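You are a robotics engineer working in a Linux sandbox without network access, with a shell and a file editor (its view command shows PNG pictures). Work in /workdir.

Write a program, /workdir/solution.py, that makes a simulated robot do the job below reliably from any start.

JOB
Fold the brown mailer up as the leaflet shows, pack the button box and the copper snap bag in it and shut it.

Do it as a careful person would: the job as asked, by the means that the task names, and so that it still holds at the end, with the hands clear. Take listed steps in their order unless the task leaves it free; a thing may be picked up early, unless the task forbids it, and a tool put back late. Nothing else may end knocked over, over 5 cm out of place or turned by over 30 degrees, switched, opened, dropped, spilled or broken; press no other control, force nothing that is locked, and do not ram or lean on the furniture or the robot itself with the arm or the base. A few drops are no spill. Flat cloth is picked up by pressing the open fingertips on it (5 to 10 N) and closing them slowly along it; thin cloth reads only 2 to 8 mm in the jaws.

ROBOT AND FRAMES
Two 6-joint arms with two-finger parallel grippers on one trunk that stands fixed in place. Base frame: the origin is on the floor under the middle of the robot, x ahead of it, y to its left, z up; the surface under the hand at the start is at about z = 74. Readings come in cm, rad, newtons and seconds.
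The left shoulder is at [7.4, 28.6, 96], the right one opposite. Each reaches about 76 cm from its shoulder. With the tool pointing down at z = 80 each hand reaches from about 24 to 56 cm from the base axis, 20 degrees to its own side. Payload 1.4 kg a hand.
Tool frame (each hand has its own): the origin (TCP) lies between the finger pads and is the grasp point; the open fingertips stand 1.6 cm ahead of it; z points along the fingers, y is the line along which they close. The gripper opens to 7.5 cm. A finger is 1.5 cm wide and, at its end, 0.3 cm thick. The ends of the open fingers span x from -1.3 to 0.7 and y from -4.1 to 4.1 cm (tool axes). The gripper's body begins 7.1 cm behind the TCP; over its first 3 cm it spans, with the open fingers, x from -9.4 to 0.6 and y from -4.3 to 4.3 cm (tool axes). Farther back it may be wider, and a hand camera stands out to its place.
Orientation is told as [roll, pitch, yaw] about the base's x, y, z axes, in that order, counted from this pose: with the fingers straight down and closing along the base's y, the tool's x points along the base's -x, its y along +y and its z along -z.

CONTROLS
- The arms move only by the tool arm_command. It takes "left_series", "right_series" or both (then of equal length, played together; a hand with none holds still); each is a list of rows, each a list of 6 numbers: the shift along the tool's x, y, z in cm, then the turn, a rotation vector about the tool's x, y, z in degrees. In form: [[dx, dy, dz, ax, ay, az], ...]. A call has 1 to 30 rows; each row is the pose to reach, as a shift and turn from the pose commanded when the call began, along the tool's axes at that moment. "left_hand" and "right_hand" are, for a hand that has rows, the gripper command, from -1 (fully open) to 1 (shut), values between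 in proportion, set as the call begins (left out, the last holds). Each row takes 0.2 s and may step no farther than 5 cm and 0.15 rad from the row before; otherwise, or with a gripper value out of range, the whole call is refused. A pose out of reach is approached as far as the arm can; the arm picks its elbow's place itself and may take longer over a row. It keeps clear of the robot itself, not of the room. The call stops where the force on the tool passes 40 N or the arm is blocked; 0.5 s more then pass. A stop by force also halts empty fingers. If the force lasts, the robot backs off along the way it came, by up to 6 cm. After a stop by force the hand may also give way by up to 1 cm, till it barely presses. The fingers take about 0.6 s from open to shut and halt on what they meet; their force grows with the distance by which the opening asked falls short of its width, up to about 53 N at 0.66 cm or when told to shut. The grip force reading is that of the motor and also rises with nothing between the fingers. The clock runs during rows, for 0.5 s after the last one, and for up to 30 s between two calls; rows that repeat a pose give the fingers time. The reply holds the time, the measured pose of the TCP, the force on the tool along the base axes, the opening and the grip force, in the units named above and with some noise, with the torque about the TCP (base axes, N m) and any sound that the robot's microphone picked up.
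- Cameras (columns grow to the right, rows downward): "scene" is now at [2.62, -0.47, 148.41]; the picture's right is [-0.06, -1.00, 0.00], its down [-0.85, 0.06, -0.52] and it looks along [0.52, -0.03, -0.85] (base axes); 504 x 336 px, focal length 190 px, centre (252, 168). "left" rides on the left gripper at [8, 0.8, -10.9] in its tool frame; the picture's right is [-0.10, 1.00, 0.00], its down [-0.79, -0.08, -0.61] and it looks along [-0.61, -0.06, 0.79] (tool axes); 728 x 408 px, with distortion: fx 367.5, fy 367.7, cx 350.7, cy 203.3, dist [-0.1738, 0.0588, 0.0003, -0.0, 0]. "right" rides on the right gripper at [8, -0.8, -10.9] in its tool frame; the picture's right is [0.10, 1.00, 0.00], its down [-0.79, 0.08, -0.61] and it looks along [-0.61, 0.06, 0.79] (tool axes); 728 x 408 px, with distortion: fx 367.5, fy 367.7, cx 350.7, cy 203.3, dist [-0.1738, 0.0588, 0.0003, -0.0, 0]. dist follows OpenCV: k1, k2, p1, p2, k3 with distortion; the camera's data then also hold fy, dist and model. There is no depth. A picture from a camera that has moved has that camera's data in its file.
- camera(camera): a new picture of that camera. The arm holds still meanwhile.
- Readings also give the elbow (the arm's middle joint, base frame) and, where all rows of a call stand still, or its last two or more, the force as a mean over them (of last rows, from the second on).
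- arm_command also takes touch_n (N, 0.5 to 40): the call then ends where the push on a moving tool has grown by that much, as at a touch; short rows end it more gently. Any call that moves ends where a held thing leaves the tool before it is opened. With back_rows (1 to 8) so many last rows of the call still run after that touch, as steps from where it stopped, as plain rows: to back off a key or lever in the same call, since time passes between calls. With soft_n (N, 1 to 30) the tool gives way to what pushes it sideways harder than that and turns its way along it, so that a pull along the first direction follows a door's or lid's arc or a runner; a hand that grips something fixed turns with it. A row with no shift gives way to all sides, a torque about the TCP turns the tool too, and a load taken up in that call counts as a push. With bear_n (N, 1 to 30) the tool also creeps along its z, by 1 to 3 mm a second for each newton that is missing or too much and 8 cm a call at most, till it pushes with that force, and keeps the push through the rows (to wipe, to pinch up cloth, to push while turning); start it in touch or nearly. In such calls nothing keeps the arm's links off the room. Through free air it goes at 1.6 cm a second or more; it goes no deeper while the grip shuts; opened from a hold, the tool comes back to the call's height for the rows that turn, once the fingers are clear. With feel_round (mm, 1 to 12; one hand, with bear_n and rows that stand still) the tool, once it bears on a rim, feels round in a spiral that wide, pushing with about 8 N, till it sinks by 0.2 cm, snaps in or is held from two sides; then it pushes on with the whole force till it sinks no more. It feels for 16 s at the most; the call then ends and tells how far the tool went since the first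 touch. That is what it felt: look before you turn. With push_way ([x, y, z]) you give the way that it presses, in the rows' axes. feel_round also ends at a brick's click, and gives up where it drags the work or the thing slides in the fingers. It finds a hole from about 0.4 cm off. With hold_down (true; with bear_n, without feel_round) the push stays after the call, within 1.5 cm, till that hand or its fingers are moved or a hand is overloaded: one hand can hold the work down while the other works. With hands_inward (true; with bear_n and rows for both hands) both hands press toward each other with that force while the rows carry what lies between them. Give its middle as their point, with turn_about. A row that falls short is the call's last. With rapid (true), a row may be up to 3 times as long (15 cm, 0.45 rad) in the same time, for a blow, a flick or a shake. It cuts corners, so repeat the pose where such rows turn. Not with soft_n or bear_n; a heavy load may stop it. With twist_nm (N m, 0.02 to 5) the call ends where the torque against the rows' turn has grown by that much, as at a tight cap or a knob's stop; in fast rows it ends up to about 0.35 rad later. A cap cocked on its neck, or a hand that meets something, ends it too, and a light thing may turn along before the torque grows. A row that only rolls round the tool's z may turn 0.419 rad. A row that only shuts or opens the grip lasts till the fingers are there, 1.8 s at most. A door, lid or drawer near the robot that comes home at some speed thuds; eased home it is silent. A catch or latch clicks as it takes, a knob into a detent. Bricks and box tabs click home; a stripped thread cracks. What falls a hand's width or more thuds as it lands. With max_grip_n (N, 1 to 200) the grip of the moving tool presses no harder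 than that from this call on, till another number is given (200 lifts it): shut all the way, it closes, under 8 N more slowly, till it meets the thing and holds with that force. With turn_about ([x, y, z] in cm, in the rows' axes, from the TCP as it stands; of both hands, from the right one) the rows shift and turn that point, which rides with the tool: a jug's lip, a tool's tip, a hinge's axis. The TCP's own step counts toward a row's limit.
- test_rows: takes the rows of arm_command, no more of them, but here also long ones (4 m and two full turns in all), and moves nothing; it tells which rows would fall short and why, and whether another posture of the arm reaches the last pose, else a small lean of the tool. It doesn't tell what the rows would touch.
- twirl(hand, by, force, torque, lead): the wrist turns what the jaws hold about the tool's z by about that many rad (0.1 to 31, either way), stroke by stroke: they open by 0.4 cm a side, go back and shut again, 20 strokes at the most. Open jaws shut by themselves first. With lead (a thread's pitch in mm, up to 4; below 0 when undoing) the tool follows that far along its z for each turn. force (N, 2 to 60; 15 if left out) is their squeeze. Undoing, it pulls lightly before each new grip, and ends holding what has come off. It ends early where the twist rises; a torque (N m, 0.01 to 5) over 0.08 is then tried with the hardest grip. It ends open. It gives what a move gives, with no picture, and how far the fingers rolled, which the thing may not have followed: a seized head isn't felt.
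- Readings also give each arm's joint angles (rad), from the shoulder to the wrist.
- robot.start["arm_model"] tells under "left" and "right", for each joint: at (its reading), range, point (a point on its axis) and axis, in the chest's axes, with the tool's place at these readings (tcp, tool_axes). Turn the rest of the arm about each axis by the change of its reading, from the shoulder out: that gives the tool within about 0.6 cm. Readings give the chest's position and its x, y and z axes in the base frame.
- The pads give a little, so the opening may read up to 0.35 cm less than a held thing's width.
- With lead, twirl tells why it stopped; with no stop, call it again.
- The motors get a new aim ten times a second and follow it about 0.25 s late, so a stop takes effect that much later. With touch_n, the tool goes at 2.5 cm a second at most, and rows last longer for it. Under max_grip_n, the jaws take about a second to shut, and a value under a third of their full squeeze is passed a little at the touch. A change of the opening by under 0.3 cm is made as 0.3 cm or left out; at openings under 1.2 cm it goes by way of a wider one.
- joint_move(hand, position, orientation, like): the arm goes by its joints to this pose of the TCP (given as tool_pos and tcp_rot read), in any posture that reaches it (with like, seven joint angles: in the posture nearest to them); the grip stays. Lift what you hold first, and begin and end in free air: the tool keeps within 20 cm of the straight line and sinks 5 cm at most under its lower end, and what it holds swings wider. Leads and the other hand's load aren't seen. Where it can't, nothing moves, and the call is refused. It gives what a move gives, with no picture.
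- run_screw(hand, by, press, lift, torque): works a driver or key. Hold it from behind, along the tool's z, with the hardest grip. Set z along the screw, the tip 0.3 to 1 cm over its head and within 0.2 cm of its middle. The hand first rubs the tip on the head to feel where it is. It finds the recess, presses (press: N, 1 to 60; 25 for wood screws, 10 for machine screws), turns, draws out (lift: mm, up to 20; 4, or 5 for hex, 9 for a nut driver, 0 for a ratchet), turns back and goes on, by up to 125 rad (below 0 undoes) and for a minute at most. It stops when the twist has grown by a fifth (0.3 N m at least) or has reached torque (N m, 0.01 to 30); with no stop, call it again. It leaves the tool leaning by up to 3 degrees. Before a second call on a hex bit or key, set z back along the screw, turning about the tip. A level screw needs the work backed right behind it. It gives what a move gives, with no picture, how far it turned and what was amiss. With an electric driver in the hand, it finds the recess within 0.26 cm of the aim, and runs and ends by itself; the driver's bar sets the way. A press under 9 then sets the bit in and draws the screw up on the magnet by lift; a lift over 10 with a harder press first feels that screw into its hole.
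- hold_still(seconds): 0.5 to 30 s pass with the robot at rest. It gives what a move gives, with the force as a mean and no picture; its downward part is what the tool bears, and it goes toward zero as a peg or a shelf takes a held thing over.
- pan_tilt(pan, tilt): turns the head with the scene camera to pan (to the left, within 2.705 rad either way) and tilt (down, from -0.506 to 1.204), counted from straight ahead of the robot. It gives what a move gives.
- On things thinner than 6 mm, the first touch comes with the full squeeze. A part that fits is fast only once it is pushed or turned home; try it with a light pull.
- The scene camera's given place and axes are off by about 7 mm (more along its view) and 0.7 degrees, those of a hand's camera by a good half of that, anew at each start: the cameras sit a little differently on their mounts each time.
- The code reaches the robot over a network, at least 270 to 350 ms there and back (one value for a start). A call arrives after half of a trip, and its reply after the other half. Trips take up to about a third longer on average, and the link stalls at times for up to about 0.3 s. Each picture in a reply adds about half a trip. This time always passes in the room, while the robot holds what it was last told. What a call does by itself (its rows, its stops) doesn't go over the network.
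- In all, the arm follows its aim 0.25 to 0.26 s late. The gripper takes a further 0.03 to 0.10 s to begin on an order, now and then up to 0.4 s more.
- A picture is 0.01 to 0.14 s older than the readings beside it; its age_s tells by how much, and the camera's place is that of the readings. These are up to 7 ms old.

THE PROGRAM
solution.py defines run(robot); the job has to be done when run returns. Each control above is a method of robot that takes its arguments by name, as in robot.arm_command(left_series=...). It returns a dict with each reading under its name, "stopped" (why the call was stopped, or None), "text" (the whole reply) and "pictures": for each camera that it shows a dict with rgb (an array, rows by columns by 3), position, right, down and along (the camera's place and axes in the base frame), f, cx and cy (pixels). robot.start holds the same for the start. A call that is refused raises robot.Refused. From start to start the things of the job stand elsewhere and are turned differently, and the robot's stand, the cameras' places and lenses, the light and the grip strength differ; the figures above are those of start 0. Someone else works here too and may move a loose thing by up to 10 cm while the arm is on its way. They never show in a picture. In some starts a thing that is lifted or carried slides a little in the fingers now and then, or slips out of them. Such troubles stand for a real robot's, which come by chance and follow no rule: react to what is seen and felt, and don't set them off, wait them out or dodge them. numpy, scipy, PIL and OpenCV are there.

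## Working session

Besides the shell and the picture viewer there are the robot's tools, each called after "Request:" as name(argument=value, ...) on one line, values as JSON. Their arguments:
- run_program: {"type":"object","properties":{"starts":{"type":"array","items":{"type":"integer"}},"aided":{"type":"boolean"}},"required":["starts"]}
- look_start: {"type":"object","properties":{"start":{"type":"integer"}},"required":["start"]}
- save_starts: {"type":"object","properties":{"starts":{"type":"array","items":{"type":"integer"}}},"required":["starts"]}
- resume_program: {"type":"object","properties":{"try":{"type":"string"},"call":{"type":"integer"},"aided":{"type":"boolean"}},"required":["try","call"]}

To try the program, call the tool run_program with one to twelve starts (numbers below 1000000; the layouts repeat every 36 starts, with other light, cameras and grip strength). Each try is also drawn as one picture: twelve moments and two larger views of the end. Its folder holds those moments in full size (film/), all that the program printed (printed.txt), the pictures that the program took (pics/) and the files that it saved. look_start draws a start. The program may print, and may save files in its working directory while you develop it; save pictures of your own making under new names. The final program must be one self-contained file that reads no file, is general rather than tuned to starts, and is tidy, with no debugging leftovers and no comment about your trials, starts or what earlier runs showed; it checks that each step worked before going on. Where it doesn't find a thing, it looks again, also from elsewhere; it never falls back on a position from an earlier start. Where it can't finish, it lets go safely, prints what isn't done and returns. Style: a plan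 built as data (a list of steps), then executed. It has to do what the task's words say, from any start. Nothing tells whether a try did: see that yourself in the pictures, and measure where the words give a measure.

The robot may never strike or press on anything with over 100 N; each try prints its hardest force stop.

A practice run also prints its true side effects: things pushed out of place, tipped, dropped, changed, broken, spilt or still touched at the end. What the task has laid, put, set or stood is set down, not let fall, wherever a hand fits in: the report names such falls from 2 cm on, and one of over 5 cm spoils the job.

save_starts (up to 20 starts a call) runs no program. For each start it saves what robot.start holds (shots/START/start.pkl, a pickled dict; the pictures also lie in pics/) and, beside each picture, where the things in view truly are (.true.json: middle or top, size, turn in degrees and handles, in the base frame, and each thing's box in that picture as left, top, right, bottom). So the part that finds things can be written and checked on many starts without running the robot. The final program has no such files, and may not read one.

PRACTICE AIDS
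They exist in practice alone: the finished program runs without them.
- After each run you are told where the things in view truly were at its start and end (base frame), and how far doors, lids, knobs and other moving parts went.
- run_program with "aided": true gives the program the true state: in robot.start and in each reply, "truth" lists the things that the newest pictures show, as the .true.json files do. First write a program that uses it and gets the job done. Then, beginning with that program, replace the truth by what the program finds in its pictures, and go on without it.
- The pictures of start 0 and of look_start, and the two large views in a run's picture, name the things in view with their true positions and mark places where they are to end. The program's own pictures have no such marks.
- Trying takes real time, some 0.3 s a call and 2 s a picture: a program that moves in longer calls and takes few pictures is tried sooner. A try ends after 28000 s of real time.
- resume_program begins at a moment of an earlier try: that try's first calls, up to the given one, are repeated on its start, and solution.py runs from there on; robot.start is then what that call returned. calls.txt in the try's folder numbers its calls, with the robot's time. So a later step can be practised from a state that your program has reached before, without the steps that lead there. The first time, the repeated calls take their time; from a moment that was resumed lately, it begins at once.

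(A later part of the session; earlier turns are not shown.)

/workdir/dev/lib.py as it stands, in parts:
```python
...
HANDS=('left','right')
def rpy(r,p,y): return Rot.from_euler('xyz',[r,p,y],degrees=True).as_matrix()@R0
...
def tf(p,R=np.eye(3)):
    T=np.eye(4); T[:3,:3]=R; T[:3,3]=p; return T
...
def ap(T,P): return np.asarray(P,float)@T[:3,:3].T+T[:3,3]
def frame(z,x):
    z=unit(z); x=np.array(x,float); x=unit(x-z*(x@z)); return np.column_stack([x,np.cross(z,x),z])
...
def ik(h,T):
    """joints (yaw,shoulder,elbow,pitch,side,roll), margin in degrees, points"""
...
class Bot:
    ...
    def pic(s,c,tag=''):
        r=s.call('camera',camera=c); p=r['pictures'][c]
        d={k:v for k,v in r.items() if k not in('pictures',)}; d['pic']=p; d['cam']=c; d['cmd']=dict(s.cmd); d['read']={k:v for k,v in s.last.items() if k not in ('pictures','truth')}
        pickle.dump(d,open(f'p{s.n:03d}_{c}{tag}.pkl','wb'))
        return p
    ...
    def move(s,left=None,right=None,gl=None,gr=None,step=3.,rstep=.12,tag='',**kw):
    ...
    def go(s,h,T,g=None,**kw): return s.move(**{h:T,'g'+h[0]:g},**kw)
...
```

```bash
cd /workdir; R=$(ls -d runs/* | tail -1); echo $R; grep -E ">|limit|reach|stop" $R/log.txt | cut -c1-130
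```

```text
runs/015_start21
>    17,1 riw=13 row=6 rwt=4 tip [17.07  1.87  0.59] F [ 3.41  4.24 -3.5 ]
>    15,2 riw=16 row=10 rwt=7 tip [15.38  1.82  1.4 ] F [ 1.47  1.85 -2.3 ]
>    13,3 riw=11 row=21 rwt=4 tip [13.84  1.32  1.86] F [ 2.4  -1.22 -3.7 ]
>    24,3 riw=9 row=7 rwt=1 tip [23.82  1.5   2.82] F [-1.77 -2.65  0.6 ]
>    22,1 riw=9 row=7 rwt=1 tip [21.95  2.12  1.21] F [ 0.66 -0.13  3.3 ]
>    17,1 riw=11 row=11 rwt=3 tip [16.89  2.04  1.22] F [1.61 0.95 0.8 ]
>    13,2 riw=10 row=20 rwt=3 tip [13.55  1.3   1.39] F [ 2.5 -1.6  0.2]
>    11,3 riw=10 row=24 rwt=4 tip [12.94  1.47  1.49] F [9.87 1.42 0.1 ]
>    22,3 riw=9 row=9 rwt=1 tip [21.89  1.29  2.59] F [-1.34 -0.78 -1.6 ]
>    17,1 riw=10 row=12 rwt=2 tip [16.84  2.02  1.26] F [2.22 0.6  2.1 ]
>    11,3 riw=10 row=25 rwt=3 tip [12.9   1.37  1.59] F [11.21 -0.08  0.  ]
>    8,4 riw=14 row=21 rwt=8 tip [12.43  1.42  1.09] F [20.38 -1.44  4.3 ]
>    20,4 riw=9 row=14 rwt=1 tip [19.81  1.58  3.64] F [-1.37  0.87 -3.5 ]
>    wait riw=9 row=14 rwt=1 tip [19.85  1.6   3.7 ] F [-0.04  0.92 -2.  ]
```

```bash
cd /workdir; ls . dev runs; cat dev/lib.py; cat dev/mk.sh
```

```text
.:
dev
kin.py
lay.py
pics
runs
shots
solution.py
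start0
v

dev:
cam.py
e1.py
e2.py
lib.py
mk.sh
mont.py
t1.py
t2.py
t3.py
zoom.py

runs:
003_start21
004_start21
005_start21
006_start21
007_start21
008_start21
009_start21
010_start21
011_start21
012_start21
013_start21
014_start21
015_start21
import os, pickle, time
import numpy as np, cv2
from scipy.spatial.transform import Rotation as Rot, Slerp
np.set_printoptions(precision=2, suppress=True, linewidth=200)
R0=np.diag([-1.,1,-1])
HANDS=('left','right')
def rpy(r,p,y): return Rot.from_euler('xyz',[r,p,y],degrees=True).as_matrix()@R0
def torpy(R): return Rot.from_matrix(R@R0).as_euler('xyz',degrees=True)
def rotv(ax,deg):
    ax=np.array(ax,float); return Rot.from_rotvec(ax/np.linalg.norm(ax)*np.radians(deg)).as_matrix()
def unit(v): v=np.array(v,float); return v/np.linalg.norm(v)
def tf(p,R=np.eye(3)):
    T=np.eye(4); T[:3,:3]=R; T[:3,3]=p; return T
def inv(T): return tf(-T[:3,:3].T@T[:3,3],T[:3,:3].T)
def ap(T,P): return np.asarray(P,float)@T[:3,:3].T+T[:3,3]
def frame(z,x):
    z=unit(z); x=np.array(x,float); x=unit(x-z*(x@z)); return np.column_stack([x,np.cross(z,x),z])
LIM=np.array([[-2.583,2.583],[-1.536,2.059],[.25,3.054],[-1.536,1.536],[-1.536,1.536],[-2.059,2.059]])
def ik(h,T):
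    """joints (yaw,shoulder,elbow,pitch,side,roll), margin in degrees, points"""
    R=T[:3,:3]; base=np.array([6,30. if h=='left' else -30.,96])
    w=T[:3,3]-4.4*R[:,0]-16.63*R[:,2]; d=w-base
    q1=np.arctan2(d[1],d[0]); e=np.array([np.cos(q1),np.sin(q1),0]); s=np.array([-e[1],e[0],0]); z=R[:,2]
    q5=np.arcsin(np.clip(z@s,-1,1)); n=unit(z-s*(z@s)); a=np.arctan2(n@e,n[2])%(2*np.pi)
    j4=w-7.4*n; r=(j4-base)@e-2; hh=j4[2]-96; L=np.hypot(r,hh)
    c=(L*L-26.4**2-25.224**2)/(2*26.4*25.224)
    b=np.arccos(np.clip(c,-1,1)); q2=np.arctan2(r,hh)-np.arctan2(25.224*np.sin(b),26.4+25.224*np.cos(b))
    q3=b+.2402; q4=a-q2-q3
    x0=np.cross(s,n)
    q6=np.arctan2(np.cross(x0,R[:,0])@z,x0@R[:,0])
    q=np.array([q1,q2,q3,q4,q5,q6])
    m=np.degrees(np.minimum(q-LIM[:,0],LIM[:,1]-q)); 
    if c>1: m[2]=-(L-51.6)*5-1
    sh=base+2*e; el=sh+26.4*(np.sin(q2)*e+np.cos(q2)*np.array([0,0,1.]))
    return q,m,np.array([sh,el,j4,w])
class Bot:
    def __init__(s,robot):
        s.r=robot; s.last=robot.start; s.keys=set(robot.start); s.n=0; s.f=open('log.txt','a'); s.rec=[]
        s.cmd={h:s.meas(h) for h in HANDS}; s.truth={}; s.note(robot.start)
    def log(s,*a): print(*a,file=s.f,flush=True)
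    def note(s,r):
        if 'left_tool_pos' in r: s.last=r
        for t in r.get('truth') or []:
            if isinstance(t,dict) and 'name' in t: s.truth[t['name']]=t
    def call(s,name,**kw):
        r=getattr(s.r,name)(**kw); s.n+=1; s.note(r); return r
    def meas(s,h): return tf(s.last[h+'_tool_pos'],Rot.from_euler('xyz',s.last[h+'_tcp_rot']).as_matrix()@R0)
    def force(s,h): return np.array(s.last[h+'_wrist_force'])
    def pic(s,c,tag=''):
        r=s.call('camera',camera=c); p=r['pictures'][c]
        d={k:v for k,v in r.items() if k not in('pictures',)}; d['pic']=p; d['cam']=c; d['cmd']=dict(s.cmd); d['read']={k:v for k,v in s.last.items() if k not in ('pictures','truth')}
        pickle.dump(d,open(f'p{s.n:03d}_{c}{tag}.pkl','wb'))
        return p
    def path(s,T0,Ts,step,rstep):
        out=[]
        for T in Ts:
            d=T[:3,3]-T0[:3,3]; rv=Rot.from_matrix(T0[:3,:3].T@T[:3,:3]).as_rotvec()
            n=max(1,int(np.ceil(max(np.linalg.norm(d)/step,np.linalg.norm(rv)/rstep)-1e-6)))
            out+=[tf(T0[:3,3]+d*k/n,T0[:3,:3]@Rot.from_rotvec(rv*k/n).as_matrix()) for k in range(1,n+1)]
            T0=T
        return out
    def move(s,left=None,right=None,gl=None,gr=None,step=3.,rstep=.12,tag='',**kw):
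        P={h:s.path(s.cmd[h],[v] if np.ndim(v)==2 else v,step,rstep) for h,v in (('left',left),('right',right)) if v is not None}
        G={'left':gl,'right':gr}
        for h in HANDS:
            if G[h] is not None and h not in P: P[h]=[s.cmd[h]]
        n=max(map(len,P.values())); C0=dict(s.cmd)
        for h in P: P[h]+=[P[h][-1]]*(n-len(P[h]))
        for i in range(0,n,30):
            a=dict(kw)
            for h in P:
                Ti=inv(s.cmd[h]); rows=[]
                for T in P[h][i:i+30]:
                    D=Ti@T; rows.append([float(v) for v in (*D[:3,3],*Rot.from_matrix(D[:3,:3]).as_rotvec(degrees=True))])
                a[h+'_series']=rows
                if G[h] is not None: a[h+'_hand']=G[h]
            r=s.call('arm_command',**a); bad=r['stopped'] is not None
            extra=[f'{k}: {v}' for k,v in r.items() if k not in ('stopped','text','t','pictures','chest position','chest axes','head pan, tilt') and k not in('truth',) and 'allow a turn' not in k and 'mean' not in k and not k.startswith(('left_','right_'))]
            bad|=any('reach' in e for e in extra)
            for h in P:
                s.cmd[h]=P[h][min(i+29,n-1)]; M=s.meas(h)
                s.log(f"#{s.n} t{r['t']} {tag} {h[0]} pos{M[:3,3]} err{M[:3,3]-s.cmd[h][:3,3]} rerr{Rot.from_matrix(M[:3,:3]@s.cmd[h][:3,:3].T).as_rotvec(degrees=True)} F{s.force(h)} gap{r[h+'_finger_gap']}",(r['stopped'] or '')[:80],*[e[:150] for e in extra if not e.startswith('stop')])
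                if "row's line" in (r['stopped'] or ''):
                    k=i+int(r['stopped'].split('row ')[1].split()[0])-1; A=P[h][k-1] if k else C0[h]; B=P[h][k]; d=B[:3,3]-A[:3,3]
                    s.cmd[h]=B.copy()
                    if d@d>1e-8: s.cmd[h][:3,3]=A[:3,3]+d*((M[:3,3]-A[:3,3])@d)/(d@d)
                elif bad or 'bear_n' in kw or 'soft_n' in kw: s.cmd[h]=M
            if bad: return False
        return True
    def go(s,h,T,g=None,**kw): return s.move(**{h:T,'g'+h[0]:g},**kw)
    def jm(s,h,T):
        r=s.call('joint_move',hand=h,position=[float(v) for v in T[:3,3]],orientation=[float(v) for v in np.radians(torpy(T[:3,:3]))]); s.cmd[h]=T
        M=s.meas(h); s.log(f"#{s.n} jm {h} err{M[:3,3]-T[:3,3]} rerr{Rot.from_matrix(M[:3,:3]@T[:3,:3].T).as_rotvec(degrees=True)}",r['stopped'])
    def angles(s):
        return ' '.join(f"{''.join(w[0] for w in k.split()[2:])}={t['now']:.0f}" for k,t in sorted(s.truth.items()) if 'now' in t and 'mailer' in k and abs(t['now'])>=.5)
#!/bin/sh
cd /workdir/dev; cat "$@" > ../solution.py
```

```bash
cd /workdir; cat dev/e2.py; cat dev/cam.py; cat dev/mont.py; cat dev/zoom.py; ls runs/015_start21 runs/015_start21/film
```

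```text
def run(robot):
    b=Bot(robot)
    M=tf([36.1,1.6,74.0],rotv([0,0,1],-105.1))
    OFF={'left':np.array([-1.1,-.75,.35]),'right':np.array([.6,.3,-.2])}
    def P(h,p,z,x,tip=(0,0,1.6)):
        R=M[:3,:3]@frame(z,x); T=tf(ap(M,p)-R@np.array(tip)-OFF[h],R); m=ik(h,T)[1]
        if m.min()<1: b.log('limit',m)
        return T
    def look(tag=''):
        b.log('>   ',tag,b.angles(),'tip',tipm(),'F',M[:3,:3].T@b.force('right'))
    tipm=lambda:ap(inv(M),ap(b.meas('right'),[0,-b.last['right_finger_gap']/2,1.6])+OFF['right'])
    b.pic('scene')
    R=lambda p,tilt=55:P('right',p,[-np.sin(np.radians(tilt)),0,-np.cos(np.radians(tilt))],[0,-1,0],(0,-3.75,1.6))
    for u,h in ((17,1),(15,2),(13,3),(24,3),(22,1),(17,1),(13,2),(11,3),(22,3),(17,1),(11,3),(8,4),(20,4)):
        b.go('right',R([u,2,h]),step=1,tag=f'h{h}'); look(f'{u},{h}')
    b.pic('right')
    b.call('hold_still',seconds=30); look('wait')
def camT(p): return tf(p['position'],np.column_stack([p['right'],p['down'],p['along']]))
def camK(p): return np.array([[p['f'],0,p['cx']],[0,p.get('fy',p['f']),p['cy']],[0,0,1.]]),np.array(p.get('dist',np.zeros(5)),float)
def proj(p,P,T=None):
    T=camT(p) if T is None else T
    Q=ap(inv(T),np.atleast_2d(P)); K,D=camK(p); x=Q[:,:2]/Q[:,2:]; r2=(x*x).sum(1,keepdims=True)
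    x=x*(1+D[0]*r2+D[1]*r2*r2); return x*[K[0,0],K[1,1]]+K[:2,2]
def rays(p,uv):
    K,D=camK(p); x=cv2.undistortPointsIter(np.array(uv,float).reshape(-1,1,2),K,D,None,None,(3,30,1e-9)).reshape(-1,2); return np.c_[x,np.ones(len(x))]
def ortho(p,T,o,ex,ey,xr,yr,s):
    X,Y=np.meshgrid(np.arange(*xr,1/s),np.arange(*yr,1/s)); P=np.array(o)+X.reshape(-1,1)*ex+Y.reshape(-1,1)*ey
    uv=proj(p,P,T).astype(np.float32).reshape(*X.shape,2)
    return cv2.remap(p['rgb'],uv[...,0],uv[...,1],cv2.INTER_CUBIC)
import sys,glob
from PIL import Image,ImageDraw
# mont.py out cols scale files...
out,cols,sc=sys.argv[1],int(sys.argv[2]),float(sys.argv[3]); fs=sys.argv[4:]
ims=[]
for f in fs:
    im=Image.open(f).convert('RGB')
    if 'left' in f.split('/')[-1] or 'right' in f.split('/')[-1]: im=im.rotate(180)
    k=sc*408/im.height
    im=im.resize((int(im.width*k),int(im.height*k)),Image.LANCZOS); ImageDraw.Draw(im).text((3,3),f.split('/')[-1][:-4],fill=(255,255,0)); ims.append(im)
w=max(i.width for i in ims); h=max(i.height for i in ims)
W=Image.new('RGB',(w*cols,h*((len(ims)+cols-1)//cols)))
for i,im in enumerate(ims): W.paste(im,((i%cols)*w,(i//cols)*h))
W.save(out)
import sys
from PIL import Image
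# zoom.py out x0 y0 x1 y1 k files (coordinates in the turned picture)
out=sys.argv[1]; box=list(map(int,sys.argv[2:6])); k=int(sys.argv[6]); fs=sys.argv[7:]
w,h=(box[2]-box[0])*k,(box[3]-box[1])*k; W=Image.new('RGB',(w*len(fs),h))
for i,f in enumerate(fs):
    im=Image.open(f); im=im if 'scene' in f else im.rotate(180)
    W.paste(im.crop(box).resize((w,h),Image.BICUBIC).point(lambda v:255*(v/255)**.6),(i*w,0))
W.save(out)
runs/015_start21:
calls.txt
film
film.png
log.txt
p001_scene.pkl
p015_right.pkl
pics
printed.txt
solution.py

runs/015_start21/film:
00_0s.png
01_7s.png
02_21s.png
03_27s.png
04_33s.png
05_41s.png
06_48s.png
07_55s.png
08_61s.png
09_67s.png
10_106s.png
11_106s.png
```

View /workdir/start0/pics/000_scene.png

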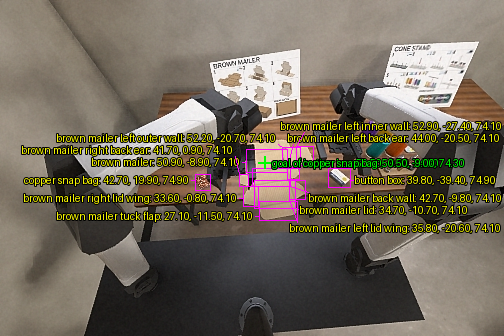

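View /workdir/runs/015_start21/film.png

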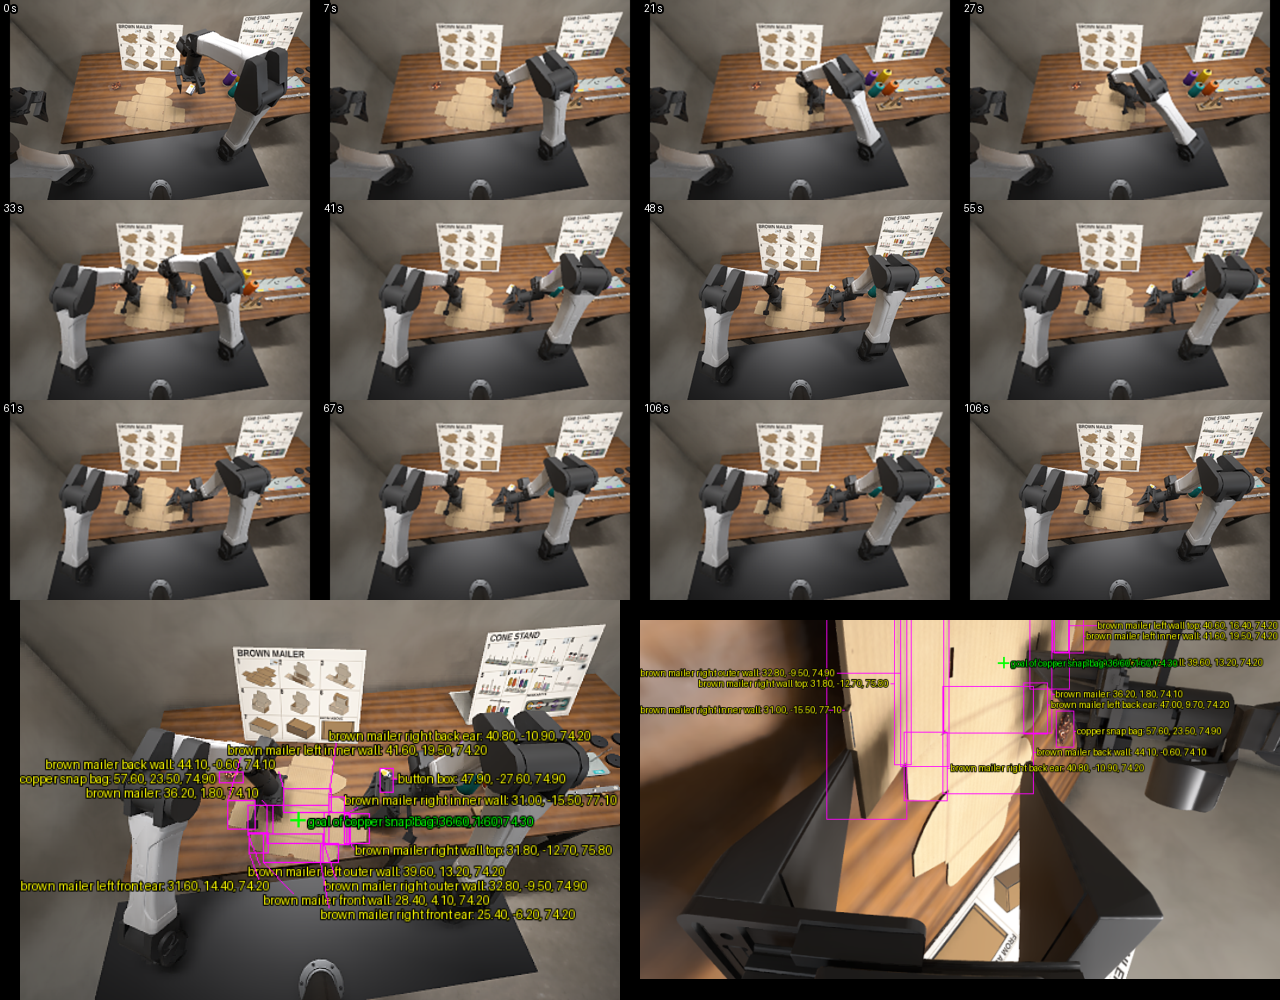

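```bash
cd /workdir; ls v; cat runs/015_start21/log.txt | cut -c1-200; cat runs/014_start21/solution.py | sed -n '/^def run/,$p'; cat runs/014_start21/calls.txt | head -40
```

```text
a.png
b.png
#2 t49.4 h1 r pos[ 33.12 -14.85  78.77] err[-0.1  -0.03 -0.42] rerr[-0.14  0.57 -0.31] F[ 3.2 -4.4 -3.5] gap7.49 
>    17,1 riw=13 row=6 rwt=4 tip [17.07  1.87  0.59] F [ 3.41  4.24 -3.5 ]
#3 t50.9 h2 r pos[ 33.53 -13.17  79.57] err[-0.21 -0.28 -0.62] rerr[-0.74  0.74 -0.59] F[ 1.4 -1.9 -2.3] gap7.49 
>    15,2 riw=16 row=10 rwt=7 tip [15.38  1.82  1.4 ] F [ 1.47  1.85 -2.3 ]
#4 t52.4 h3 r pos[ 33.53 -11.48  80.01] err[-0.73 -0.52 -1.18] rerr[-1.8   1.87 -0.86] F[-1.8 -2.  -3.7] gap7.49 
>    13,3 riw=11 row=21 rwt=4 tip [13.84  1.32  1.86] F [ 2.4  -1.22 -3.7 ]
#5 t55.5 h3 r pos[ 31.01 -21.25  81.  ] err[-0.39  0.33 -0.19] rerr[-0.47  0.66 -0.02] F[-2.1  2.4  0.6] gap7.49 
>    24,3 riw=9 row=7 rwt=1 tip [23.82  1.5   2.82] F [-1.77 -2.65  0.6 ]
#6 t57.0 h1 r pos[ 32.02 -19.63  79.4 ] err[0.1  0.02 0.21] rerr[-0.1  -0.39 -0.08] F[-0.3 -0.6  3.3] gap7.49 
>    22,1 riw=9 row=7 rwt=1 tip [21.95  2.12  1.21] F [ 0.66 -0.13  3.3 ]
#7 t58.9 h1 r pos[ 33.28 -14.74  79.41] err[0.06 0.08 0.22] rerr[ 0.14 -0.16 -0.14] F[ 0.5 -1.8  0.8] gap7.49 
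>    17,1 riw=11 row=11 rwt=3 tip [16.89  2.04  1.22] F [1.61 0.95 0.8 ]
#8 t60.7 h2 r pos[ 33.55 -11.25  79.55] err[-0.71 -0.29 -0.64] rerr[-0.95  1.51 -0.47] F[-2.2 -2.   0.2] gap7.49 
>    13,2 riw=10 row=20 rwt=3 tip [13.55  1.3   1.39] F [ 2.5 -1.6  0.2]
#9 t62.2 h3 r pos[ 33.98 -10.57  79.61] err[-0.8  -1.54 -1.58] rerr[-2.99  2.65 -2.03] F[-1.2 -9.9  0.1] gap7.49 
>    11,3 riw=10 row=24 rwt=4 tip [12.94  1.47  1.49] F [9.87 1.42 0.1 ]
#10 t65.3 h3 r pos[ 31.36 -19.33  80.76] err[-0.56  0.32 -0.43] rerr[-0.4   1.35 -0.02] F[-0.4  1.5 -1.6] gap7.49 
>    22,3 riw=9 row=9 rwt=1 tip [21.89  1.29  2.59] F [-1.34 -0.78 -1.6 ]
#11 t67.3 h1 r pos[ 33.26 -14.7   79.45] err[0.04 0.12 0.26] rerr[ 0.35 -0.27 -0.08] F[ 0.  -2.3  2.1] gap7.49 
>    17,1 riw=10 row=12 rwt=2 tip [16.84  2.02  1.26] F [2.22 0.6  2.1 ]
#12 t69.6 h3 r pos[ 33.91 -10.53  79.72] err[-0.87 -1.5  -1.47] rerr[-2.69  2.86 -1.97] F[ -3.  -10.8   0. ] gap7.49 
>    11,3 riw=10 row=25 rwt=3 tip [12.9   1.37  1.59] F [11.21 -0.08  0.  ]
#13 t71.3 h4 r pos[34.29 -9.77 79.09] err[-1.28 -3.64 -3.1 ] rerr[-7.79  5.2  -4.39] F[ -6.7 -19.3   4.3] gap7.49 
>    8,4 riw=14 row=21 rwt=8 tip [12.43  1.42  1.09] F [20.38 -1.44  4.3 ]
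#14 t74.6 h4 r pos[ 32.14 -17.4   81.82] err[-0.3   0.32 -0.37] rerr[-0.42  0.83 -0.08] F[ 1.2  1.1 -3.5] gap7.49 
>    20,4 riw=9 row=14 rwt=1 tip [19.81  1.58  3.64] F [-1.37  0.87 -3.5 ]
>    wait riw=9 row=14 rwt=1 tip [19.85  1.6   3.7 ] F [-0.04  0.92 -2.  ]
def run(robot):
    b=Bot(robot)
    M=tf([36,1.3,74.0],rotv([0,0,1],-105.1))
    OFF={'left':np.array([-1.1,-.75,.35]),'right':np.array([.6,.3,-.2])}
    def P(h,p,z,x,tip=(0,0,1.6)):
        R=M[:3,:3]@frame(z,x); T=tf(ap(M,p)-R@np.array(tip)-OFF[h],R); m=ik(h,T)[1]
        if m.min()<1: b.log('limit',m)
        return T
    def look(tag=''):
        b.log('>   ',tag,b.angles(),'tip',tipm(),'F',M[:3,:3].T@b.force('right'),b.last['right_finger_gap'],b.last['right_grasp_force'],b.truth['brown mailer']['centre'])
    tipm=lambda:ap(inv(M),ap(b.meas('right'),[0,-b.last['right_finger_gap']/2,1.6])+OFF['right'])
    b.pic('scene')
    R=lambda p,t,g=7.5:P('right',p,[-np.sin(np.radians(t)),0,-np.cos(np.radians(t))],[0,-1,0],(0,g/2,1.6))
    b.go('right',R([13.8,3,3],4),-1); b.pic('right')
    b.go('right',R([13.8,3,-1.5],4),touch_n=8,step=.3,tag='table'); look()
    z=0
    b.go('right',R([13.8,3,z-1.6],4)); look()
    b.go('right',[R([13.8,3,z-1.6],4)]*8,1,max_grip_n=3); look(); b.pic('right')
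    for t in (-10,-25,-40):
        b.go('right',R([13.8,3,z-1.9],t,6.8),rstep=.06); look(); b.pic('right')
    b.go('right',[b.cmd['right']]*3,-1,max_grip_n=200); look()
    b.go('right',R([14,3,8],-20)); look('free'); b.pic('right')
    b.go('left',P('left',[-5,0,4],[.3,0,-1],[0,-1,0]),1)
    b.go('left',P('left',[-5,0,-1],[.3,0,-1],[0,-1,0]),touch_n=8,step=.5,tag='hold')
    b.go('left',[b.cmd['left']]*4,bear_n=20,hold_down=True)
    M[:2,3]=b.truth['brown mailer']['centre'][:2]
    tilt=55
    R=lambda p:P('right',p,[-np.sin(np.radians(tilt)),0,-np.cos(np.radians(tilt))],[0,-1,0],(0,-3.75,1.6))
    b.go('right',[R([24,3,6]),R([23,3,1.5])])
    b.go('right',R([23,3,-1.5]),touch_n=7,step=.3,tag='table'); z=tipm()[2]
    b.go('right',R([19.5,3,z+.1]),step=.3); look()
    for u,h in ((18,2),(16,4),(24,2),(17,1),(13,3),(22,3),(13,3),(10,4),(20,4),(10,4),(6,4),(20,6)):
        b.go('right',R([u,3,z+h]),step=1,tag=f'h{h}'); look(f'{u},{h}')
    b.pic('right')
    b.call('hold_still',seconds=30); look('wait')
1 0.2 s camera
2 2.5 s arm_command
3 2.8 s camera
4 6.9 s arm_command
5 8.0 s arm_command
6 15.3 s arm_command
7 15.6 s camera
8 18.2 s arm_command
9 18.6 s camera
10 20.6 s arm_command
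11 21.0 s camera
12 23.4 s arm_command
13 23.7 s camera
14 26.7 s arm_command
15 28.5 s arm_command
16 28.8 s camera
17 33.0 s arm_command
18 36.3 s arm_command
19 38.0 s arm_command
20 41.5 s arm_command
21 43.9 s arm_command
22 47.2 s arm_command
23 48.7 s arm_command
24 50.1 s arm_command
25 52.8 s arm_command
26 55.3 s arm_command
27 57.1 s arm_command
28 59.8 s arm_command
29 62.5 s arm_command
30 64.2 s arm_command
31 67.0 s arm_command
32 69.9 s arm_command
33 71.6 s arm_command
34 75.4 s arm_command
35 75.8 s camera
36 106.9 s hold_still
```

```bash
cd /workdir; cat dev/t3.py; python -c "
import pickle
s=pickle.load(open('shots/21/start.pkl','rb'))
print(s.keys())
import numpy as np
for k,v in s['arm_model']['right'].items(): print(k,v)
print({k:v for k,v in s['pictures']['right'].items() if k!='rgb'})
print({k:v for k,v in s['pictures']['scene'].items() if k!='rgb'})
d=pickle.load(open('runs/015_start21/p015_right.pkl','rb'))
print([t for t in d['truth'] if t['name'] in ('brown mailer','brown mailer right inner wall','button box','copper snap bag')])
"
```

```text
exec(open('dev/lib.py').read()); exec(open('dev/cam.py').read())
from PIL import Image,ImageDraw
from scipy.optimize import least_squares
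from scipy.ndimage import map_coordinates,gaussian_filter
import glob,sys
half=[(1.1,-11.1),(8.4,-11.1),(11.2,-10.95),(13.1,-9.5),(13.1,-5.5),None,(13.5,-5.15),(15.6,-5.15),None,(15.7,-4.85),(21.6,-4.85),(21.6,-1.2),None,(21.6,1.2),(21.6,4.85),(15.7,4.85),None,(15.6,5.15),(13.5,5.15),None,(13.1,5.5),(13.1,9.5),(11.2,10.95),None,(13,16.5),(13,19),(8,20.9),None,(7.3,21.5),(7.3,25),None,(5.3,26.6),(0,26.6)]
if len(sys.argv)>1: half=eval(open(sys.argv[1]).read())
P=[];N=[]
for a,c in zip(half,half[1:]):
    if a and c:
        a,c=np.array(a),np.array(c); L=np.linalg.norm(c-a); t=(c-a)/L
        for k in np.arange(.3,L-.2,.4):
            for s in (1,-1): q=a+t*k; P.append([s*q[0],q[1],0]); N.append([s*t[1],-t[0],0])
P=np.array(P);N=np.array(N)
M=tf([36,1.3,74.3],rotv([0,0,1],-105.1))
def fit(p,T):
    g=gaussian_filter(p['rgb'].astype(float)[...,1],.8)
    for rng in (2,1.2,.6,.3,.2):
        ts=np.linspace(-rng,rng,41); Q=P[:,None]+ts[None,:,None]*N[:,None]
        uv=proj(p,Q.reshape(-1,3),T); v=map_coordinates(g,uv.T[::-1],order=1,cval=np.nan).reshape(len(P),-1)
        d=v[:,:-2]-v[:,2:]; d[(v[:,2:]<45)]=0; ok=np.isfinite(d).all(1)&(np.nanmin(v,1)>35); k=np.nan_to_num(d).argmax(1); ok&=np.nan_to_num(d).max(1)>2
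        tgt=uv.reshape(len(P),-1,2)[np.arange(len(P)),k+1][ok]
        tg=np.c_[-N[:,1],N[:,0],N[:,2]]; e=proj(p,P+tg*.1,T)-proj(p,P,T); n=np.c_[e[:,1],-e[:,0]]; n=(n/np.linalg.norm(n,axis=1,keepdims=True))[ok]
        f=lambda x: T@tf(x[:3],Rot.from_rotvec(x[3:]).as_matrix())
        r=least_squares(lambda x:np.r_[((proj(p,P[ok],f(x))-tgt)*n).sum(1),x[:3],x[3:]*10],np.zeros(6),loss='cauchy',f_scale=rng*3)
        T=f(r.x)
    return T,np.median(np.abs(r.fun)),ok.sum()
fs=sorted(glob.glob('runs/006_start21/p0*.pkl')); ims=[]
for f in fs:
    d=pickle.load(open(f,'rb')); p=d['pic']; T0=inv(M)@camT(p); T,e,n=fit(p,T0)
    D=M@T@inv(camT(p)); tcp=np.array(d['read'].get(d['cam']+'_tool_pos',[36,0,74]))
    print(f[-14:],round(e,2),n,'dtcp',ap(D,tcp)-tcp,'rot',Rot.from_matrix(D[:3,:3]).as_rotvec(degrees=True))
    if 'scene' in f: continue
    a=ortho(p,T,[0,0,0],np.array([1,0,0]),np.array([0,-1,0]),(-24,24),(-28,13),30).astype(np.float32); a[a[...,0]<60]=np.nan; ims+=[a]
import warnings; warnings.simplefilter('ignore')
im=np.nan_to_num(np.nanmedian(ims,0)).astype(np.uint8)
im=Image.fromarray(im); d=ImageDraw.Draw(im)
for x in range(-24,24):
    for y in range(-28,13): u,v=(x+24)*30,(y+28)*30; d.ellipse([u-1,v-1,u+1,v+1],fill=(0,0,255) if x%5 and y%5 else (255,0,0))
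for q in P: u,v=(q[0]+24)*30,(28-q[1])*30; d.point([u,v],fill=(0,255,0))
im.save('v/a.png')
dict_keys(['stopped', 'text', 't', 'left_tool_pos', 'left_tcp_rot', 'left_wrist_force', 'left_wrist_torque', 'left_finger_gap', 'left_grasp_force', 'left_joint angles', 'left_elbow', 'right_tool_pos', 'right_tcp_rot', 'right_wrist_force', 'right_wrist_torque', 'right_finger_gap', 'right_grasp_force', 'right_joint angles', 'right_elbow', 'chest position', 'chest axes', 'head pan, tilt', 'pictures', 'arm_model'])
at [0.33109, 0.30299, 0.0, 1.58476, 1.24896, 1.56277, 0.32952]
range [[-2.58309, 3.01942], [-1.53589, 2.05949], [0.0, 0.0], [0.03491, 3.05433], [-1.53589, 1.53589], [0.03491, 3.10669], [-2.05949, 2.05949]]
point [[6.0, -30.0, -4.09], [7.89, -29.35, 0.0], [7.89, -29.35, 0.0], [15.34, -26.79, 25.2], [39.13, -18.61, 23.26], [42.9, -17.32, 15.88], [39.17, -18.57, 12.33]]
axis [[0.0, 0.0, 1.0], [-0.3251, 0.9457, 0.0], [0.0, 0.0, 0.0], [-0.3251, 0.9457, 0.0], [-0.3251, 0.9457, 0.0], [-0.9457, -0.3251, -0.0048], [0.0019, 0.0092, -1.0]]
slides [False, False, False, False, False, False, False]
tcp [34.79, -18.46, -0.78]
tool_axes [[-1.0, -0.0016, -0.0019], [-0.0016, 1.0, 0.0092], [0.0019, 0.0092, -1.0]]
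{'position': array([ 26.78, -19.31, 106.16]), 'right': array([-0.0989,  0.9951,  0.0103]), 'down': array([0.7856, 0.0717, 0.6146]), 'along': array([ 0.6108,  0.0688, -0.7888]), 'f': 367.5, 'cx': 350.7, 'cy': 203.3, 'fy': 367.7, 'dist': array([-0.1738,  0.0588,  0.0003, -0.    ,  0.    ]), 'model': 'radial', 'age_s': 0.047}
{'position': array([  2.28,  -0.92, 148.12]), 'right': array([-0.1337, -0.991 ,  0.    ]), 'down': array([-0.8673,  0.117 , -0.4839]), 'along': array([ 0.4795, -0.0647, -0.8751]), 'f': 217.1, 'cx': 252.0, 'cy': 168.0, 'age_s': 0.022}
[{'name': 'brown mailer', 'centre': [36.2, 1.9, 74.1], 'size': [17.6, 10.3, 0.3], 'yaw': -107.0, 'tilt': 0, 'foot_top_z': [74.0, 74.3]}, {'name': 'button box', 'centre': [47.9, -27.6, 74.9], 'size': [7.5, 4.5, 1.8], 'yaw': 140.0, 'tilt': 0, 'foot_top_z': [74.0, 75.8]}, {'name': 'copper snap bag', 'centre': [57.6, 23.5, 74.9], 'size': [5.1, 8.8, 1.7], 'yaw': 25.0, 'tilt': 1, 'foot_top_z': [73.9, 75.8]}, {'name': 'brown mailer right inner wall', 'centre': [30.9, -15.4, 77.1], 'handles': [[30.4, -17.4, 78.0]], 'moves': 'turns', 'axis': [-0.96, 0.29, 0.0], 'pivot': [31.7, -12.8, 75.8], 'now': 9.3, 'shut_open': [90.0, 0.0]}]
```

```bash
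cd /workdir; python dev/mont.py v/a.png 4 0.55 shots/{0,3,7,10,14,17,21,25,28,31,33,35}/pics/000_scene.png; ls runs/*/pics | head -60
```

```text
runs/003_start21/pics:
000_left.json
000_left.png
000_right.json
000_right.png
000_scene.json
000_scene.png
004_left.json
004_left.png
006_left.json
006_left.png
008_left.json
008_left.png
012_left.json
012_left.png
014_scene.json
014_scene.png
016_right.json
016_right.png

runs/004_start21/pics:
000_left.json
000_left.png
000_right.json
000_right.png
000_scene.json
000_scene.png
005_right.json
005_right.png
007_right.json
007_right.png
009_right.json
009_right.png
012_right.json
012_right.png
015_left.json
015_left.png

runs/005_start21/pics:
000_left.json
000_left.png
000_right.json
000_right.png
000_scene.json
000_scene.png
005_left.json
005_left.png
007_left.json
007_left.png
010_left.json
010_left.png
012_left.json
012_left.png
015_left.json
015_left.png

runs/006_start21/pics:
000_left.json
000_left.png
000_right.json
```

View /workdir/v/a.png

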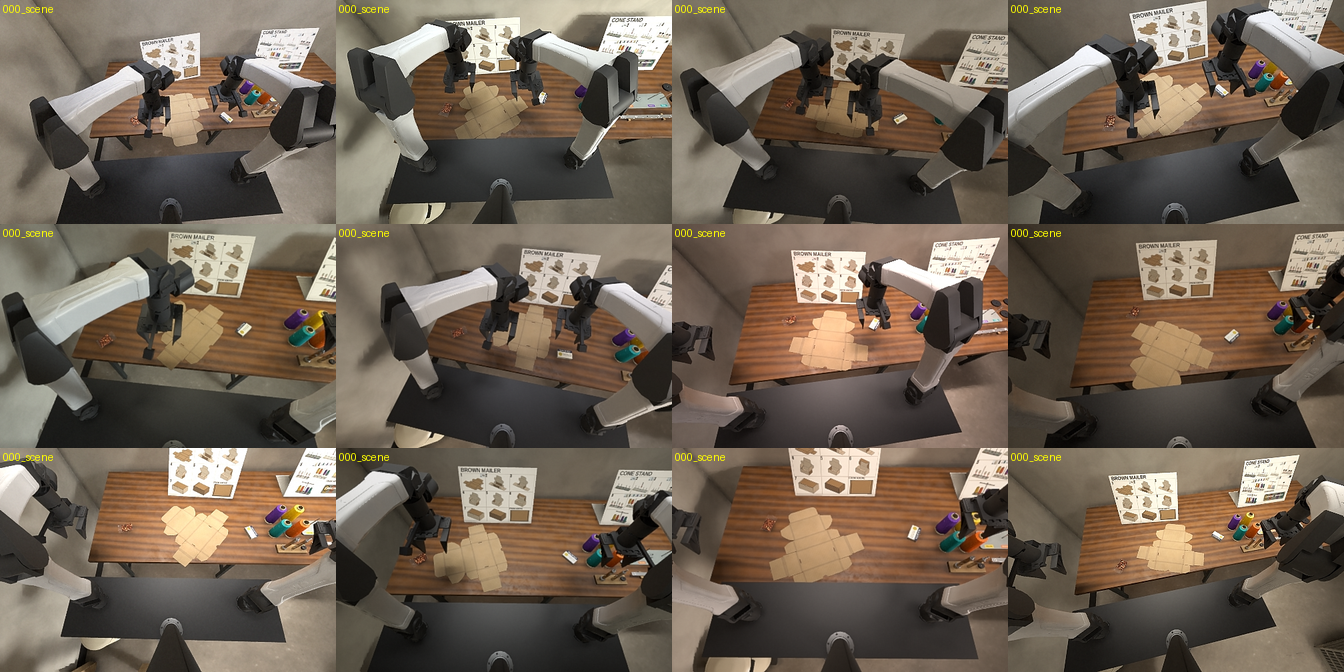

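```bash
cd /workdir; cat >> dev/lib.py <<'EOF'
def fk(h,q):
    e=np.array([np.cos(q[0]),np.sin(q[0]),0]); s=np.array([-e[1],e[0],0]); up=np.array([0,0,1.])
    d=lambda a:np.sin(a)*e+np.cos(a)*up
    sh=np.array([6,30. if h=='left' else -30.,96])+2*e; el=sh+26.4*d(q[1]); j4=el+25.224*d(q[1]+q[2]-.2402)
    n=d(q[1]+q[2]+q[3]); w=j4+7.4*n; z=n*np.cos(q[4])+s*np.sin(q[4]); x0=np.cross(s,n); x=x0*np.cos(q[5])+np.cross(z,x0)*np.sin(q[5])
    return tf(w+4.4*x+16.63*z,np.column_stack([x,np.cross(z,x),z]))
def jpath(h,A,B,low=None):
    qa,qb=ik(h,A)[0],ik(h,B)[0]; n=max(2,int(np.abs(qb-qa).max()/.07)+1); out=[fk(h,qa+(qb-qa)*k/n) for k in range(1,n)]+[B]
    return out
PARK={'left':tf([27,38,97],rpy(0,-20,20)),'right':tf([27,-38,97],rpy(0,-20,-20))}
EOF
cat > dev/e3.py <<'EOF'
def run(robot):
    b=Bot(robot); rng=np.random.default_rng(1)
    b.move(left=jpath('left',b.cmd['left'],PARK['left']),right=jpath('right',b.cmd['right'],PARK['right']),rstep=.14,step=4.5)
    b.pic('scene'); c=np.array(b.truth['brown mailer']['centre'])
    for h in HANDS:
        n=0
        while n<22:
            t=rng.uniform(0,60); az=rng.uniform(-180,180); ro=rng.uniform(-180,180)
            z=np.array([np.sin(np.radians(t))*np.cos(np.radians(az)),np.sin(np.radians(t))*np.sin(np.radians(az)),-np.cos(np.radians(t))])
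            R=frame(z,[np.cos(np.radians(ro)),np.sin(np.radians(ro)),0]); T=tf(c+[*rng.uniform(-12,12,2),rng.uniform(7,15)],R)
            cam=ap(T,[8,0,-11]); al=R@[-.61,0,.79]
            if al[2]>-.6 or np.linalg.norm((cam-al*(cam[2]-74)/al[2]-c)[:2])>9: continue
            q,m,pts=ik(h,T)
            if m.min()<5 or pts[3][0]<20 or ap(T,[[-9.4,4.3,-7],[-9.4,-4.3,-7]])[:,2].min()<80: continue
            P=jpath(h,b.cmd[h],T)
            if min(p[2,3] for p in P)<80 or max(p[0,3] for p in P)>58: continue
            b.go(h,P,rstep=.14,step=4.5); b.pic(h); n+=1
        b.go(h,[tf(b.cmd[h][:3,3]+[0,0,5],b.cmd[h][:3,:3])])
        b.go(h,jpath(h,b.cmd[h],PARK[h]),rstep=.14,step=4.5)
    b.pic('scene')
EOF
sh dev/mk.sh lib.py e3.py; python -c "
exec(open('dev/lib.py').read())
for h in HANDS: q,m,p=ik(h,PARK[h]); print(m,fk(h,q)-PARK[h])
"
```

```text
[127.08  68.46  52.14  31.29  87.69 117.11] [[-0. -0.  0.  0.]
 [-0.  0.  0.  0.]
 [-0.  0. -0.  0.]
 [ 0.  0.  0.  0.]]
[127.08  68.46  52.14  31.29  87.69 117.11] [[-0.  0.  0.  0.]
 [ 0.  0. -0.  0.]
 [-0.  0. -0.  0.]
 [ 0.  0.  0.  0.]]
```

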